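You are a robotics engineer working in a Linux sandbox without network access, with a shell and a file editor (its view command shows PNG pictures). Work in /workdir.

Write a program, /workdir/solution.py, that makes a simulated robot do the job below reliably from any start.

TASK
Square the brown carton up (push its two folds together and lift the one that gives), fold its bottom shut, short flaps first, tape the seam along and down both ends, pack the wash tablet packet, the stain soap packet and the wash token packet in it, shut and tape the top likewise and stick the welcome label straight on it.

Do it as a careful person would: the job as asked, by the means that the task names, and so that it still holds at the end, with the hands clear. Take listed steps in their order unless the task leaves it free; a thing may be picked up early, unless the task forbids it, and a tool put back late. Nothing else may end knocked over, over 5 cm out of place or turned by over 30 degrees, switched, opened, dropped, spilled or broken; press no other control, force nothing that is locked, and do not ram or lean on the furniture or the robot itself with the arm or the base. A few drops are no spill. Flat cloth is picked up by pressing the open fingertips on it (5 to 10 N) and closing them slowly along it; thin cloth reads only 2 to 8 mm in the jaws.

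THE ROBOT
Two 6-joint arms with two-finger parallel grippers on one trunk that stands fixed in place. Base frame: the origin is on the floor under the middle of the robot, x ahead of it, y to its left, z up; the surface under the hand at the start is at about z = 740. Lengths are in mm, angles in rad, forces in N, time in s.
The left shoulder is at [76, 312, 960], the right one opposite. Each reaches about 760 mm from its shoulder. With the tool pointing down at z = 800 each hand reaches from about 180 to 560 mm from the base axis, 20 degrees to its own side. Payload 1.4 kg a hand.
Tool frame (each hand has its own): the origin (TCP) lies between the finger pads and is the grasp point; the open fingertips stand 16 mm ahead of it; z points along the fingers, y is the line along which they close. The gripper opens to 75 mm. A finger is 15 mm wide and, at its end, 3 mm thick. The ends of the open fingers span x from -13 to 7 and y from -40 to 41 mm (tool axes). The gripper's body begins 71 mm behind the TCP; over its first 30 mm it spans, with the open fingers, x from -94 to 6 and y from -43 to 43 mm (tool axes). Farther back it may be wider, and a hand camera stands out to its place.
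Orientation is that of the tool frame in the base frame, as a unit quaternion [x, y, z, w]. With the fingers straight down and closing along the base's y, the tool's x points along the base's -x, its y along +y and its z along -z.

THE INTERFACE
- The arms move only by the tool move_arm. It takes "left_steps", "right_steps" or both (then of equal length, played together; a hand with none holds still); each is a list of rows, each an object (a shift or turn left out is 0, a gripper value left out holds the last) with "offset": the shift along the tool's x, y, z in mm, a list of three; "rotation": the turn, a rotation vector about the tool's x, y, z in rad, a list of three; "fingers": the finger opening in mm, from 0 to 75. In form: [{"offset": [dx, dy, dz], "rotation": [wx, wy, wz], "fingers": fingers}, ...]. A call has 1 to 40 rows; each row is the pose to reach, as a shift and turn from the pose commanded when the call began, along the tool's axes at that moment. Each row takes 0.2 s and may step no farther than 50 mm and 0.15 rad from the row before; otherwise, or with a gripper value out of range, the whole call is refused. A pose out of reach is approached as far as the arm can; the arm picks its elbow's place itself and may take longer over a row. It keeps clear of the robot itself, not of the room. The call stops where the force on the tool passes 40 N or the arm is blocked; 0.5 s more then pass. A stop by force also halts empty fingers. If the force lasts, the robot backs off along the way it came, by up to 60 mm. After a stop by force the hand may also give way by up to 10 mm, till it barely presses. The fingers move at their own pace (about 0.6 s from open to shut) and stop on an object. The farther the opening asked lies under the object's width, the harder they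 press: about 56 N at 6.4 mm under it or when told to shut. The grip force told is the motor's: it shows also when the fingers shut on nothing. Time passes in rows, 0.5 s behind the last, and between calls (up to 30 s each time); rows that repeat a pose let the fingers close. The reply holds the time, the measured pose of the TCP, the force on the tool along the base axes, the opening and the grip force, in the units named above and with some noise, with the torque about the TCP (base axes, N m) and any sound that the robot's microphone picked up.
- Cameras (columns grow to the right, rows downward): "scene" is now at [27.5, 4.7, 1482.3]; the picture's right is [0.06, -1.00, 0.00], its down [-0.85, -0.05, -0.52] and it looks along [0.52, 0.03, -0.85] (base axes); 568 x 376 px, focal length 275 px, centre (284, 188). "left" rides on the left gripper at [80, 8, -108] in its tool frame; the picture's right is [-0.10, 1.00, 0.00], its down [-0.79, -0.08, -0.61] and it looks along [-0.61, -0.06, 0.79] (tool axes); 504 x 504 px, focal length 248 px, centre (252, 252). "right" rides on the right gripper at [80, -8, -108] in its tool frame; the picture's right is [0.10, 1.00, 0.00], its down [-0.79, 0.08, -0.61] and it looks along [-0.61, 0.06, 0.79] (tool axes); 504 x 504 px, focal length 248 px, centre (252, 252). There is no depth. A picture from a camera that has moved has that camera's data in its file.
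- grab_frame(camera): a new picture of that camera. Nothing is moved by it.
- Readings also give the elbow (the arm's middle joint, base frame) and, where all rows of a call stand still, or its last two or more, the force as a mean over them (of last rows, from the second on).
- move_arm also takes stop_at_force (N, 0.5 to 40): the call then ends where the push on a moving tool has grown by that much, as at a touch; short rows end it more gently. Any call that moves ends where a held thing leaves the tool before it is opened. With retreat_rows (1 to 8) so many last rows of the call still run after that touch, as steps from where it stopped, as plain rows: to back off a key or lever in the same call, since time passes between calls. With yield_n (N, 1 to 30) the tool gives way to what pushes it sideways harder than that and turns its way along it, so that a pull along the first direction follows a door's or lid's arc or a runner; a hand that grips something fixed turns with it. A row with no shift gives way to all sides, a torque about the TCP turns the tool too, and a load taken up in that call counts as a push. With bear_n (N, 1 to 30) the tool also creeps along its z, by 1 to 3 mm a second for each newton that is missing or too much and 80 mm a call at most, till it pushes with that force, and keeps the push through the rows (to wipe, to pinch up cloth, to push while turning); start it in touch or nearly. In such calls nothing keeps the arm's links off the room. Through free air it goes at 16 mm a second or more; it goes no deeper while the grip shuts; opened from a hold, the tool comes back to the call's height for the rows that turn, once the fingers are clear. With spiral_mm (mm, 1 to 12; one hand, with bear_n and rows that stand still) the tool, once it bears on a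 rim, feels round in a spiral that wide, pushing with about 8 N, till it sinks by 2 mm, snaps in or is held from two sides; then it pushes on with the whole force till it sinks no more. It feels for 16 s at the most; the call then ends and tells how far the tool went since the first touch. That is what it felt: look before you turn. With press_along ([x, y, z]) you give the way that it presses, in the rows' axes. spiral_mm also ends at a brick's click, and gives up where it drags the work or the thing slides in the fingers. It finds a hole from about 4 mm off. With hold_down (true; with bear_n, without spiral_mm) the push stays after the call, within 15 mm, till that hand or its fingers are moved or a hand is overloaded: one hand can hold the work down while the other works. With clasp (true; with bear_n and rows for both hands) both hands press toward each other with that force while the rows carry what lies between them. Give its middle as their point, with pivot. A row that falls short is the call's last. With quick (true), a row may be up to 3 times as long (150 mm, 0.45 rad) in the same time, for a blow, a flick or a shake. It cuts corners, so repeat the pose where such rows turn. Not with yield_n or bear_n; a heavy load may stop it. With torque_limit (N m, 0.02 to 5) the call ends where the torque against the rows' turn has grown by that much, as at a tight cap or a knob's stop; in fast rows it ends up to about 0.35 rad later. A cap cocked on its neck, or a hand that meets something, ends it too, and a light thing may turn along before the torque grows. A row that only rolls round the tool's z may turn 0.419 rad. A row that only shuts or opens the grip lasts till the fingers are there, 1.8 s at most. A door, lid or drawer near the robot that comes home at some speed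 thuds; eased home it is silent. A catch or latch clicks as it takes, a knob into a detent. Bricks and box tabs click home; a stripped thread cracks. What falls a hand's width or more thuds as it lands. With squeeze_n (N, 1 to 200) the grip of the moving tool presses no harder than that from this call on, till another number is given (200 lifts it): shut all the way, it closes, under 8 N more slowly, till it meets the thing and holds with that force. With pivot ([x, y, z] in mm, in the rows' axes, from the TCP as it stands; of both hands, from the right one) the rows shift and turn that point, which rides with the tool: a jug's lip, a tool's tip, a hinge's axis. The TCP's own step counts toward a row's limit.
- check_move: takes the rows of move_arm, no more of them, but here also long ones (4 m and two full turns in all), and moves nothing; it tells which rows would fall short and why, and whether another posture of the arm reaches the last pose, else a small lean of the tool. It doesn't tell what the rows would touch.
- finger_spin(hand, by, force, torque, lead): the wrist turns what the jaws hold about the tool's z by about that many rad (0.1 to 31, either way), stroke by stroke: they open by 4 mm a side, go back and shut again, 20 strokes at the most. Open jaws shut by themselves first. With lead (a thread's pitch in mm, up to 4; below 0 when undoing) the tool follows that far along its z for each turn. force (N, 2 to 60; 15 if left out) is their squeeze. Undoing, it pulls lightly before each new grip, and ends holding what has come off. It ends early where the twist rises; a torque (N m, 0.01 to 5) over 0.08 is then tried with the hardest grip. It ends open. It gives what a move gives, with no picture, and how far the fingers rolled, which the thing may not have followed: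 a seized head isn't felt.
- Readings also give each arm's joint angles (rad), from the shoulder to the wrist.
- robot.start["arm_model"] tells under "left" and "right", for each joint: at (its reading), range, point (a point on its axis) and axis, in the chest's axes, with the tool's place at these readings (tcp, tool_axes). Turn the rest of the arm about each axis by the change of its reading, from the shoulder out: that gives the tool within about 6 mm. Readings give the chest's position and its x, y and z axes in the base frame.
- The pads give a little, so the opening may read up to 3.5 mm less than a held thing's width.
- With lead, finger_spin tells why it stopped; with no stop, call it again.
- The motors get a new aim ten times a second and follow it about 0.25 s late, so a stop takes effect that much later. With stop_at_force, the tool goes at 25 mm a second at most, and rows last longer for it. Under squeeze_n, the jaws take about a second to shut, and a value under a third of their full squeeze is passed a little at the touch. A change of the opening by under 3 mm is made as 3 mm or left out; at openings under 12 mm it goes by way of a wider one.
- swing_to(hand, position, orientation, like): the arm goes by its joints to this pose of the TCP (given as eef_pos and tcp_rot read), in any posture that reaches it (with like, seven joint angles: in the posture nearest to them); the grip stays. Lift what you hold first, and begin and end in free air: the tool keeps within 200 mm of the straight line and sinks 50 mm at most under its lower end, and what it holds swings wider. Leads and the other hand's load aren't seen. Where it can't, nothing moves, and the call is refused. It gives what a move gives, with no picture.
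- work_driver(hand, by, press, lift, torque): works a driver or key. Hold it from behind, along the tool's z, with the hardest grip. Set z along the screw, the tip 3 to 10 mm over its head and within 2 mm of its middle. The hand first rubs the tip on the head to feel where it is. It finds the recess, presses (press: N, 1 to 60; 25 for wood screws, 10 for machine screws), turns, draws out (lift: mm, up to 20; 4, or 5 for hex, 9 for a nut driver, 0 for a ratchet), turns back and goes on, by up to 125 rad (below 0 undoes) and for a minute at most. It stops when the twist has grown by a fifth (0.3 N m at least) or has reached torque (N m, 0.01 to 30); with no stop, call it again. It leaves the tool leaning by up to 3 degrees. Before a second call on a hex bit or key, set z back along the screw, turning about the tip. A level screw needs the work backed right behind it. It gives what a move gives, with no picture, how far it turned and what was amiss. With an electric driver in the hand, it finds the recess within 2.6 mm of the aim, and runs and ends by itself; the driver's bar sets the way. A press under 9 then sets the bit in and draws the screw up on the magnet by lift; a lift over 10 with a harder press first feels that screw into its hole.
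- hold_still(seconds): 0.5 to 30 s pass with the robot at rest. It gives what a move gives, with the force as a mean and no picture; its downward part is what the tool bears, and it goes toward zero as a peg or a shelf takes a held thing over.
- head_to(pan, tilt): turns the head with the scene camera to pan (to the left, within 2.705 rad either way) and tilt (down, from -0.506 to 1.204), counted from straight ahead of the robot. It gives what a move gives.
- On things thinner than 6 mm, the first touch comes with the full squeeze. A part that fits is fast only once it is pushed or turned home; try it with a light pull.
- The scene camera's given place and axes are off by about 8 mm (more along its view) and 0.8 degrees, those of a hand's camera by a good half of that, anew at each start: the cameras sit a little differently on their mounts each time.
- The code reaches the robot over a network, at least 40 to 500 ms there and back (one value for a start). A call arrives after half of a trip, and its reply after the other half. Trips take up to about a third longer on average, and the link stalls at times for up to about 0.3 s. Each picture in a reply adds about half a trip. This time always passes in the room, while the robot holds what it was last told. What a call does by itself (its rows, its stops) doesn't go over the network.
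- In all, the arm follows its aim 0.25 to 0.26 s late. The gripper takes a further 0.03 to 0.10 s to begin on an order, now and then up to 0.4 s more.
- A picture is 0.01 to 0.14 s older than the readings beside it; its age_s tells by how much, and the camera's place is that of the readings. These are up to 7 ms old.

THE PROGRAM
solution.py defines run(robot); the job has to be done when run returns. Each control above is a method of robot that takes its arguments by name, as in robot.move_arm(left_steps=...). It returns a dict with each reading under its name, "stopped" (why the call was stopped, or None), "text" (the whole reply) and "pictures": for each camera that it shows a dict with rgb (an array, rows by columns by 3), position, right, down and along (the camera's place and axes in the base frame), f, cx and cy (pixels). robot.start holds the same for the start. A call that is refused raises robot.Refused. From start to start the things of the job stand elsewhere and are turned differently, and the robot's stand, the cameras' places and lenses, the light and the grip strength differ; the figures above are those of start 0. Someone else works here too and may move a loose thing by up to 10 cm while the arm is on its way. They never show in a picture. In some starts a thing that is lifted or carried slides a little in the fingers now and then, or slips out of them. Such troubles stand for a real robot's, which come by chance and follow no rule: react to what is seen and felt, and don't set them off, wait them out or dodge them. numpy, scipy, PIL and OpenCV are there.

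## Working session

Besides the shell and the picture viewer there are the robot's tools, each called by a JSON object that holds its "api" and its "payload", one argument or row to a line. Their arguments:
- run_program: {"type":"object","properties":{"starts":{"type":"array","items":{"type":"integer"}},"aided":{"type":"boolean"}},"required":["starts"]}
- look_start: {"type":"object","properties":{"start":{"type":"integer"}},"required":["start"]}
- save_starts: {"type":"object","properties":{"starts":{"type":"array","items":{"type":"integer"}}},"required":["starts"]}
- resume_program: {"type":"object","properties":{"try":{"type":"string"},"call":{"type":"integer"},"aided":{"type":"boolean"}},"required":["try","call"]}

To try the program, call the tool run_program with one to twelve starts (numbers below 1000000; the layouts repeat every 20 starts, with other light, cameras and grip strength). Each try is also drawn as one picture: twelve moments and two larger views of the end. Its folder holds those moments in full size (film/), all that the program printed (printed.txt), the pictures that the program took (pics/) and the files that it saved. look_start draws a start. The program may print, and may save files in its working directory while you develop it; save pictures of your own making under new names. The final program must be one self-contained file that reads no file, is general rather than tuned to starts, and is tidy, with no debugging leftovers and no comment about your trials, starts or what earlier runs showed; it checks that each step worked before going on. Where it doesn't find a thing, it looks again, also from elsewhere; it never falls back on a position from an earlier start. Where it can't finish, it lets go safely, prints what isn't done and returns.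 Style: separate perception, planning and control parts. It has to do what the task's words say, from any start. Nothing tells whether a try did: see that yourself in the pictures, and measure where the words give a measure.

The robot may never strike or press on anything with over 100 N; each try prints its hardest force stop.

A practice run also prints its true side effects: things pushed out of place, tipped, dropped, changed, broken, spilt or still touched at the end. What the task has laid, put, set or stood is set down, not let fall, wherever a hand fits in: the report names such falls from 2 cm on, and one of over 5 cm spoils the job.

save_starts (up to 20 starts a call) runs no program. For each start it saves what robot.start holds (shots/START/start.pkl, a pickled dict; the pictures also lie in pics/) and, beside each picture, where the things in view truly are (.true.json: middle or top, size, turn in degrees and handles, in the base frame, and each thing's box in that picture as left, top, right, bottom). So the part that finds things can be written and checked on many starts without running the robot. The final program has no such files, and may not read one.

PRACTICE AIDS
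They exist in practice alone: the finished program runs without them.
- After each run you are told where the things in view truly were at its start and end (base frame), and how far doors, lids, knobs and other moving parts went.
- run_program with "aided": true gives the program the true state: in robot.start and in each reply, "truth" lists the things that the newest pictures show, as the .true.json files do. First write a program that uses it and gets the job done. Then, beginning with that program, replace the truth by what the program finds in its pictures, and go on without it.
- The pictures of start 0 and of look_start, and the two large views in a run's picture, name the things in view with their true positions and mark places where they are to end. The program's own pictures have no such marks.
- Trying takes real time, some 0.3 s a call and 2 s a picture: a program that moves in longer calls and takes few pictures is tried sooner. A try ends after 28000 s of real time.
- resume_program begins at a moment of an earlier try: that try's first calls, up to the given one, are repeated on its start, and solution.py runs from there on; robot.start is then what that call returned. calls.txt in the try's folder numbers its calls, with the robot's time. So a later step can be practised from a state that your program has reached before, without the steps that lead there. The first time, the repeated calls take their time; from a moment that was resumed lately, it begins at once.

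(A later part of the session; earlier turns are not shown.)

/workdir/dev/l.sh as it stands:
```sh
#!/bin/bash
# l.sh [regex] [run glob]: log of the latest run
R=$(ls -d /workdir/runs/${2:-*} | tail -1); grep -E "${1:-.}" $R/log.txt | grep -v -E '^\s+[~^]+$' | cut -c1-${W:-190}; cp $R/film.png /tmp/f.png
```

```bash
cd /workdir/dev; W=210 ./l.sh "." 120_start100 | grep -v "box \[" | grep -B9 -A3 "HALT" | cut -c1-210 | head -90; cat base.py | head -50; ls ../runs/120_start94/*.pkl
```

```text
STEP tip_up
   #157 t278 r [207  15 914] lag [0 0 1] F [1 1 1] w 44.1 m0.55
SEE #159 carton 1.84 [344  31 -98] [82  0  0  0  0] err [-2.3 -9.2 -0.7] z817 W79 
   #160 t280 r [203  11 911] lag [ 0  0 -1] F [0 1 0] w 44.1 m0.53
   #161 t281 r [204  11 913] lag [0 1 0] F [-1  0 -1] w 44.1 m0.53
   #162 t283 r [235  37 886] lag [-1 -1  0] F [-1 -2  0] w 44.1 m0.57
   #163 t284 r [236  40 887] lag [-1  0  1] F [0 4 0] w 44.1 m0.57
   #164 t285 r [236  39 886] lag [0 1 2] F [-1  0  0] w 44.1 m0.57
   #165 t286 r [240  41 892] lag [3 2 8] F [ 0 -1  2] w 19.3 m0.57
   HALT stopped in row 1 (right hand): the held thing left the tool; the commanded pose is now the measured one gap 90
   #166 t288 r [240  41 894] lag [1 0 2] F [0 0 0] w 18.9 m0.57
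   #167 t294 r [ 410   15 1009] lag [-2  0 -2] F [-1 -2 -1] w 21.2 m0.76
   #168 t296 r [ 410   15 1010] lag [-2  1 -1] F [0 0 0] w 2.5 m0.76
--
SEE #215 carton 1.83 [362  45 -87] [88  3  0 -3 -1] err [-0.4 -4.6 -0.6] z866 W92 
   #216 t368 l [315 203 970] lag [0 0 1] F [0 0 0] w 60.3 m0.25
   #216 t368 r [ 331 -117  972] lag [ 0 -1  3] F [1 0 2] w 60.3 m0.29
   #217 t373 l [317 136 892] lag [-2  1  7] F [0 1 5] w 60.3 m0.53
   #217 t373 r [327 -48 897] lag [ 0  0 12] F [ 0 -1  4] w 60.3 m0.53
   #218 t375 l [319 139 884] lag [ 0 -4  5] F [ 2 -1  4] w 38.4 m0.58
   #218 t375 r [329 -51 887] lag [1 5 8] F [0 1 3] w 40.7 m0.56
   #219 t378 l [318 143 881] lag [ 0 -8  6] F [1 0 1] w 30.2 m0.60
   #219 t378 r [329 -56 885] lag [ 1  7 10] F [0 0 0] w 29.2 m0.58
   HALT stopped in row 5 (right hand): the held thing left the tool; the commanded pose is now the measured one gap 57
   #220 t380 l [319 144 881] lag [ 1 -6  6] F [ 0 -4  4] w 30.2 m0.60
   #220 t380 r [329 -57 884] lag [1 6 9] F [-2 -1  2] w 29.0 m0.58
   #221 t382 l [318 149 880] lag [ 0 -1  5] F [ 0  0 -1] w 18.1 m0.60
   #221 t382 r [329 -62 884] lag [1 2 8] F [ 0 -1 -1] w 17.4 m0.58
   HALT stopped in row 1 (left hand): the held thing left the tool; the commanded pose is now the measured one gap 62
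   #222 t383 l [318 149 880] lag [0 0 0] F [ 0 -1  0] w 18.1 m0.59
   #222 t383 r [329 -62 883] lag [0 0 0] F [0 0 0] w 17.4 m0.58
   #223 t384 l [317 152 880] lag [-1  3  0] F [ 0 -1  0] w 11.1 m0.58
   #223 t384 r [328 -64 883] lag [-1 -2  0] F [0 0 0] w 11.1 m0.58
   HALT stopped in row 1 (right hand): the held thing left the tool; the commanded pose is now the measured one gap 63
   #224 t385 l [317 153 880] lag [0 0 0] F [ 1 -1  0] w 11.1 m0.59
   #224 t385 r [328 -64 884] lag [0 0 0] F [0 0 0] w 11.1 m0.58
   #225 t386 l [317 151 880] lag [ 0 -2  0] F [1 0 2] w 32.3 m0.59
--
   #569 t986 r [368 -52 899] lag [ 1 -1  3] F [1 0 1] w 60.3 m0.34
   #570 t988 l [369 268 895] lag [1 0 1] F [0 1 1] w 59.6 m0.41
   #570 t988 r [365 -51 893] lag [0 0 1] F [-1 -1  0] w 60.3 m0.34
   #571 t993 l [370 199 821] lag [ 1 -2  9] F [0 0 4] w 59.4 m0.65
   #571 t993 r [364  14 827] lag [-3 -2 15] F [ 0 -1  3] w 60.3 m0.34
   #572 t995 l [370 200 813] lag [ 2 -8  8] F [ 0 -2  3] w 42.4 m0.66
   #572 t995 r [365  12 819] lag [-2  3 14] F [0 2 4] w 41.8 m0.36
   #573 t998 l [370 205 809] lag [  2 -10   7] F [1 0 0] w 29.6 m0.67
   #573 t998 r [365   6 817] lag [-2  4 16] F [-1  1  0] w 30.2 m0.38
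   HALT stopped in row 5 (right hand): the held thing left the tool; the commanded pose is now the measured one gap 73
   #574 t1000 l [371 206 808] lag [  2 -10   7] F [0 0 0] w 29.4 m0.67
   #574 t1000 r [365   6 817] lag [-2  4 15] F [0 2 1] w 30.0 m0.38
   HALT stopped in row 9 (right hand): the held thing left the tool; the commanded pose is now the measured one gap 75
   #575 t1003 l [371 208 807] lag [ 3 -8  6] F [ 0 -1  3] w 29.4 m0.67
   #575 t1003 r [366   5 815] lag [-1  4 14] F [3 3 5] w 29.8 m0.38
   #576 t1005 l [371 212 807] lag [ 3 -3  6] F [ 0  1 -1] w 17.2 m0.67
   #576 t1005 r [364   1 815] lag [-2 -1 14] F [0 0 0] w 18.9 m0.38
   HALT stopped in row 1 (left hand): the held thing left the tool; the commanded pose is now the measured one gap 78
   #577 t1006 l [371 212 807] lag [0 0 0] F [ 0  0 -1] w 17.2 m0.67
   #577 t1006 r [365   1 815] lag [0 0 0] F [0 0 0] w 18.9 m0.38
   #578 t1007 l [372 215 807] lag [ 1  3 -1] F [ 0  1 -1] w 10.3 m0.67
   #578 t1007 r [363  -1 815] lag [-2 -2  0] F [ 1  1 -1] w 10.5 m0.38
   HALT stopped in row 1 (left hand): the held thing left the tool; the commanded pose is now the measured one gap 80
   #579 t1009 l [372 214 807] lag [ 1 -1  0] F [-1 -1  2] w 14.5 m0.67
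   #579 t1009 r [363  -2 816] lag [0 0 1] F [1 0 2] w 12.0 m0.38
   #580 t1010 l [373 213 808] lag [ 1 -2  1] F [ 0 -1  2] w 31.7 m0.67
--
  roll [89.   0.6 13.1] [88. 12. 42.] (0, -6.0) ['rip']
   #713 t1236 r [ 255  189 1004] lag [11 10 64] F [1 0 0] w 21.8 m0.46 ('heard', 'rip')
      held err [1.  8.1 3. ] yaw -21.0 tilt 89
  roll [106.9   0.2  13. ] [106.  12.  41.] (0, -6.0) ['rip']
   #714 t1239 l [475 147 882] lag [-1 -1 -2] F [-1  0 -1] w 0.0 m0.29
   #715 t1240 l [466 117 883] lag [ 0 -1 -2] F [5 0 0] w 0.0 m0.38
   #716 t1242 l [467 117 850] lag [ 1 -1  5] F [-1  0  0] w 0.0 m0.43
   #717 t1245 l [465 121 842] lag [ 25 -35  66] F [ 1  0 21] w 0.0 m0.43
   #718 t1249 r [241 193 987] lag [ -2  -2 -18] F [-1  0 -3] w 21.8 m0.51
   HALT stopped in row 12 (right hand): the arm was blocked; the commanded pose is now the measured one gap 27
      held err [-2.2  9.7  0.9] yaw -22.0 tilt 86
RAISE a move ended early: stopped in row 12 (right hand): the arm was blocked; the commanded pose is now the measured one follow:1862 < roll:1970 < down_near_end:2006 < lay_strip:2817 < tape_seam:2733 < step:31
  roll [122.6   6.5  -5.6] [113.  13.  40.] (0, 0) []
PRINT Trouble (tape the top): a move ended early: stopped in row 12 (right hand): the arm was blocked; the commanded pose is now the measured one.
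STEP recover
   #719 t1251 l [482  96 917] lag [ 18 -20  69] F [ 4 -1  1] w 19.9 m0.41
   #720 t1253 l [477 117 956] lag [ 13 -13  68] F [-5 -1 -2] w 19.9 m0.36
   #721 t1255 r [237 189 965] lag [ -4  -3 -19] F [-1  0 -3] w 21.8 m0.54
   HALT stopped in row 5 (right hand): the arm was blocked; the commanded pose is now the measured one gap 53
      held err [-0.8  9.3 -0.2] yaw -26.0 tilt 82
   #722 t1258 r [ 232  171 1044] lag [ 0  2 38] F [ 2  1 -4] w 21.8 m0.47
      held err [-0.2  8.8 -0.1] yaw -17.0 tilt 93
--
      held err [ 5.7  6.6 -1.4] yaw 39.0 tilt 2
   #729 t1287 r [ 382 -567  750] lag [ 18  28 -35] F [-2  2 -3] w 21.8 m0.37
import glob,sys,pickle
exec(''.join(open(f).read() for f in sorted(glob.glob('/workdir/src/[a-y]_*.py')))+open('/workdir/dev/dbg.py').read()); DRY[0]=True
def draw(view,blocks,behind=(),k=1,col=(0,255,0),im=None):
    if im is None: im=cv2.resize(view.raw[...,::-1],None,fx=k,fy=k,interpolation=cv2.INTER_CUBIC)
    o=Outline(view,view.pose,blocks,behind,2,spacing=4)
    for p,f in zip(o.pixels,o.free): cv2.circle(im,tuple(((p+.5)*k-.5).round().astype(int).tolist()),1 if k>1.5 else 0,col if f else (255,0,255),-1)
    return im
def mont(I,cols,f='/tmp/a.png'):
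    h=max(i.shape[0] for i in I); w=max(i.shape[1] for i in I); I=[np.pad(i,((0,h-i.shape[0]),(0,w-i.shape[1]),(0,0))) for i in I]; I+=[I[0]*0]*(-len(I)%cols)
    cv2.imwrite(f,np.vstack([np.hstack(I[i:i+cols]) for i in range(0,len(I),cols)]))
def survey_data(st):
    d=pickle.load(open(sorted(glob.glob(f'/workdir/runs/*_start{st}/data.pkl'))[-1],'rb')); arms=[Arm('left'),Arm('right')]
    for a in arms: a.camera=d['mount'][a.name]
    d['truth']={**tdict(__import__('lay').truth(st).values()),**d['truth']}
    return d,arms
def views_of(d,arms,cam=np.eye(4)):
    V={'scene':[],'left':[],'right':[]}
    for s in d['shots']:
        for a in arms: a.q=s['q'][a.name]
        a=[a for a in arms if a.name==s['cam']]
        V[s['cam']].append(View(s['pic'],a[0].pose()@a[0].camera if a else told_pose(s['pic'])@cam,np.concatenate([a.hiding() for a in arms])))
    return V
def true_blocks(t):
    T,W,_=carton_from_truth(t)
    return carton_blocks(T,W*DEG)+[Block(true_pose(v),v['size'],n) for n,v in t.items() if 'packet' in n]
import json
def pic(f):
    d=json.load(open(f.replace('.png','.json'))); d=d.get('camera',d) if isinstance(d.get('camera'),dict) else d
    return dict(d,rgb=cv2.imread(f)[...,::-1])
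def view_of(job,f):
    c=job.control; p=pic(f); n=f.split('_')[-1][:-4]
    if n=='scene': return View(p,c.scene_camera,np.concatenate([a.hiding() for a in c.arms]))
    a=getattr(c,n); a.q=c.nominal[a].joints(told_pose(p)@inv(c.nominal[a].camera))
    return View(p,a.pose()@a.camera,np.concatenate([a.hiding() for a in c.arms]))
def ck_views(f):
    """job and the last views (scene, hands) taken with the arms as they stand at a checkpoint"""
    job=load_job(f,None)[0]; d=os.path.dirname(f); n=int(f.rsplit('_',1)[1][:-4]); c=job.control
    F=sorted(glob.glob(d+'/pics/*.png'),key=lambda s:int(os.path.basename(s).split('_')[0]))
    calls=[int(l.split()[0]) for l in open(d+'/calls.txt') if 'grab_frame' in l]; calls=calls[-len(F):]
    F=[p for p,k in zip(F[-len(calls):],calls) if k<=n]; i=max(k for k,p in enumerate(F) if 'scene' in p)
    V=[view_of(job,p) for p in F[i:][::-1]][::-1]
    return job,V
../runs/120_start94/ck_1-find_49.pkl
../runs/120_start94/ck_10-pack_510.pkl
../runs/120_start94/ck_11-fold_610.pkl
../runs/120_start94/ck_12-tape_720.pkl
../runs/120_start94/ck_13-put_735.pkl
../runs/120_start94/ck_14-stick_795.pkl
../runs/120_start94/ck_2-make_94.pkl
../runs/120_start94/ck_3-square_145.pkl
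../runs/120_start94/ck_4-stand_167.pkl
../runs/120_start94/ck_5-fold_278.pkl
../runs/120_start94/ck_6-tape_382.pkl
../runs/120_start94/ck_7-turn_424.pkl
../runs/120_start94/ck_8-pack_466.pkl
../runs/120_start94/ck_9-pack_488.pkl
../runs/120_start94/ck_fetch_gun_303.pkl
../runs/120_start94/ck_fetch_gun_640.pkl
../runs/120_start94/ck_fold_long_flap_251.pkl
../runs/120_start94/ck_fold_long_flap_277.pkl
../runs/120_start94/ck_fold_long_flap_581.pkl
../runs/120_start94/ck_fold_long_flap_609.pkl
../runs/120_start94/ck_fold_short_flaps_211.pkl
../runs/120_start94/ck_fold_short_flaps_536.pkl
../runs/120_start94/ck_peel_label_766.pkl
../runs/120_start94/ck_shift_shut_402.pkl
../runs/120_start94/ck_slide_flat_107.pkl
../runs/120_start94/ck_true_up_185.pkl
../runs/120_start94/ck_turn_by_flap_225.pkl
../runs/120_start94/ck_turn_by_flap_440.pkl
../runs/120_start94/ck_turn_by_flap_553.pkl
```

```bash
cd /workdir; ls; ls dev | head -80; wc -l src/*.py
```

```text
__pycache__
dev
pics
runs
shots
solution.py
solution_116.py
src
src_bak_1200
start0
base.py
c1.py
crop.py
d.sh
dbg.py
e1.py
e2.py
ed.py
extra.py
g1.py
g2.py
ge.sh
go.sh
k
k1.py
k2.py
l.sh
last.py
last.sh
lay.py
lint.py
mk.sh
mont.py
old
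ov.sh
p1.py
p2.py
p3.py
p4.py
p5.py
pv.py
r.sh
sheet.py
sq_stats.py
steps.bak
steps.txt
t.py
t9.py
t_ae.py
t_as.py
t_b1.py
t_b2.py
t_cal.py
t_cast.py
t_cl.py
t_dr.py
t_fg.py
t_find.py
t_fl.py
t_fl2.py
t_fo.py
t_g4.py
t_g47.py
t_g5.py
t_g6.py
t_g7.py
t_g8.py
t_g9.py
t_gap.py
t_gap2.py
t_gap3.py
t_gg.py
t_gun.py
t_gun2.py
t_gun3.py
t_in.py
t_l41.py
t_lall.py
t_lb.py
t_lb2.py
t_leaf.py
t_lf.py
t_lf2.py
t_lf3.py
t_lf4.py
t_lo.py
t_pl.py
t_pl2.py
t_rg.py
t_sg.py
   147 src/a_geometry.py
   133 src/b_arm.py
   163 src/c_things.py
   189 src/d_outlines.py
    73 src/e_calibration.py
   233 src/f_finders.py
    86 src/g_checks.py
   255 src/h_planning.py
   337 src/i_moves.py
   135 src/j_stations.py
   195 src/m_control.py
    79 src/n_stroke.py
   136 src/p_eyes.py
   130 src/r_job.py
   363 src/s_carton.py
    68 src/t_packets.py
   101 src/u_tape.py
   104 src/v_label.py
    82 src/w_run.py
  3009 total
```

```bash
cd /workdir/src; cat g_checks.py; cat dev/base.py 2>/dev/null; cat ../dev/base.py
```

```text
# ======================================================================================================================
# Perception: telling whether a step has worked
# ======================================================================================================================


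def colour_share(views, points, colours, behind=()):
    """The greatest share of some points that has one of some colours, in any view that shows a good part of them."""
    found = [view.sample(coloured(view, colours), view.project(points))[view.shows(points, behind)] for view in views]
    return max((shown.mean() for shown in found if len(shown) > len(points) / 3), default=0.0)


def gone(view, thing, pose, behind):
    """Whether bare table shows where a thing should be."""
    drawn = silhouette(view, thing.outline(pose)) & open_to_view(view, behind)
    return drawn.sum() > 40 and coloured(view, ["table"])[drawn].mean() > 0.4


def likeliest(views, shapes, table, behind, last):
    """Of some shapes that the carton may have, the one that fits the views best, and its pose."""
    fits = {shape: fit for shape in shapes if (fit := find(views, shape, table, behind, last))}
    if not fits:
        raise Trouble("the carton is not to be found")
    shape = max(fits, key=lambda shape: fits[shape][2])
    shape.reshape(fits[shape][1])
    return shape, fits[shape][0]


def flat_or_open(views, table, behind, last):
    """Shape and pose of the lying carton after a try at opening it. If it has hardly opened, it counts as flat."""
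    shapes = Carton("lying", 6), Carton("lying", 50), Carton("lying", 75)
    for shape in shapes:
        shape.expect(corner=(shape.shape[0] / DEG, 6 if shape.flat() else 10))
    shape, pose = likeliest(views, shapes, table, behind, last)
    return Carton() if shape.shape[0] < 6 * DEG else shape, pose


def open_tube(views, table, behind, last):
    """Shape and pose of the tube, which lies or stands; when it stands, its other corner is the one that counts."""
    shapes = Carton("lying", 70), Carton("on flaps", 104), Carton("on flaps", 118)
    for shape in shapes:
        shape.expect(corner=(shape.shape[0] / DEG, 10), long=(0, 4), short=(0, 4))
    return likeliest(views, shapes, table, behind, facing_right(last))


def short_flaps_in(view, middle):
    """Whether both short flaps lie level, bright against the gap between them. `middle` has y away from the camera."""
    def brightness(xs):
        points = carry(middle, [(x, y, SHORT_HINGE) for x in xs for y in (12, 22, 32, 42)])
        return np.median(view.sample(view.tones, view.project(points))[:, 0])

    return all(brightness(end * np.array([50, 58, 66])) - brightness(end * np.array([8, 14, 20])) > 0.25 for end in (1, -1))


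def long_flap_fold(views, carton, pose, flap, behind):
    """The angle by which a long flap of the standing carton is folded in, judged by where its rim shows best."""
    def support(angle):
        blocks = carton.outline(pose, (angle - carton.shape[flap]) * np.eye(5)[flap])
        own = blocks.pop(3 * flap - 2)
        rims = [Outline(view, view.pose, [own], blocks + behind, 3) for view in views]
        return sum((rim.likely.max(1) - 0.25) @ (rim.local[:, 2] > -0.4) for rim in rims)

    return max(np.arange(-12, 93, 4) * DEG, key=support)


def seam_taped(views, middle):
    """Whether tape lies on both long flaps all along the seam."""
    lines = [carry(middle, [(x, y, LONG_HINGE + 2) for x in np.linspace(-95, 95, 20)]) for y in (-8, 8)]
    return all(colour_share(views, line, ["tape"]) > 0.8 for line in lines)


def half_shut(views, table, behind, last):
    """Shape and pose of the carton with one taped end: on its open flaps, on an end wall or on its bottom."""
    on_flaps, on_end, on_bottom = shapes = Carton("on flaps", 90, 90), Carton("on end", 90, 90), Carton("on bottom", 90)
    on_bottom.expect(corner=(90, 4), long=(0, 4), short=(0, 4))
    shape, pose = likeliest(views, shapes, table, behind, facing_ahead(last))
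    if shape is not on_end:
        shape = on_flaps if seam_taped(views, pose @ on_flaps.middle()) else on_bottom
    return shape, pose


def shows_inside(view, packet, middle):
    """Whether a packet's colour shows through the mouth of the open carton."""
    mouth = silhouette(view, [Block(middle @ shift(0, 0, SHORT_HINGE), (LONG, SHORT, 1))])
    return np.sum(mouth & coloured(view, [packet.colours[0] + " in the carton"])) > 60


import glob,sys,pickle
exec(''.join(open(f).read() for f in sorted(glob.glob('/workdir/src/[a-y]_*.py')))+open('/workdir/dev/dbg.py').read()); DRY[0]=True
def draw(view,blocks,behind=(),k=1,col=(0,255,0),im=None):
    if im is None: im=cv2.resize(view.raw[...,::-1],None,fx=k,fy=k,interpolation=cv2.INTER_CUBIC)
    o=Outline(view,view.pose,blocks,behind,2,spacing=4)
    for p,f in zip(o.pixels,o.free): cv2.circle(im,tuple(((p+.5)*k-.5).round().astype(int).tolist()),1 if k>1.5 else 0,col if f else (255,0,255),-1)
    return im
def mont(I,cols,f='/tmp/a.png'):
    h=max(i.shape[0] for i in I); w=max(i.shape[1] for i in I); I=[np.pad(i,((0,h-i.shape[0]),(0,w-i.shape[1]),(0,0))) for i in I]; I+=[I[0]*0]*(-len(I)%cols)
    cv2.imwrite(f,np.vstack([np.hstack(I[i:i+cols]) for i in range(0,len(I),cols)]))
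def survey_data(st):
    d=pickle.load(open(sorted(glob.glob(f'/workdir/runs/*_start{st}/data.pkl'))[-1],'rb')); arms=[Arm('left'),Arm('right')]
    for a in arms: a.camera=d['mount'][a.name]
    d['truth']={**tdict(__import__('lay').truth(st).values()),**d['truth']}
    return d,arms
def views_of(d,arms,cam=np.eye(4)):
    V={'scene':[],'left':[],'right':[]}
    for s in d['shots']:
        for a in arms: a.q=s['q'][a.name]
        a=[a for a in arms if a.name==s['cam']]
        V[s['cam']].append(View(s['pic'],a[0].pose()@a[0].camera if a else told_pose(s['pic'])@cam,np.concatenate([a.hiding() for a in arms])))
    return V
def true_blocks(t):
    T,W,_=carton_from_truth(t)
    return carton_blocks(T,W*DEG)+[Block(true_pose(v),v['size'],n) for n,v in t.items() if 'packet' in n]
import json
def pic(f):
    d=json.load(open(f.replace('.png','.json'))); d=d.get('camera',d) if isinstance(d.get('camera'),dict) else d
    return dict(d,rgb=cv2.imread(f)[...,::-1])
def view_of(job,f):
    c=job.control; p=pic(f); n=f.split('_')[-1][:-4]
    if n=='scene': return View(p,c.scene_camera,np.concatenate([a.hiding() for a in c.arms]))
    a=getattr(c,n); a.q=c.nominal[a].joints(told_pose(p)@inv(c.nominal[a].camera))
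    return View(p,a.pose()@a.camera,np.concatenate([a.hiding() for a in c.arms]))
def ck_views(f):
    """job and the last views (scene, hands) taken with the arms as they stand at a checkpoint"""
    job=load_job(f,None)[0]; d=os.path.dirname(f); n=int(f.rsplit('_',1)[1][:-4]); c=job.control
    F=sorted(glob.glob(d+'/pics/*.png'),key=lambda s:int(os.path.basename(s).split('_')[0]))
    calls=[int(l.split()[0]) for l in open(d+'/calls.txt') if 'grab_frame' in l]; calls=calls[-len(F):]
    F=[p for p,k in zip(F[-len(calls):],calls) if k<=n]; i=max(k for k,p in enumerate(F) if 'scene' in p)
    V=[view_of(job,p) for p in F[i:][::-1]][::-1]
    return job,V
```

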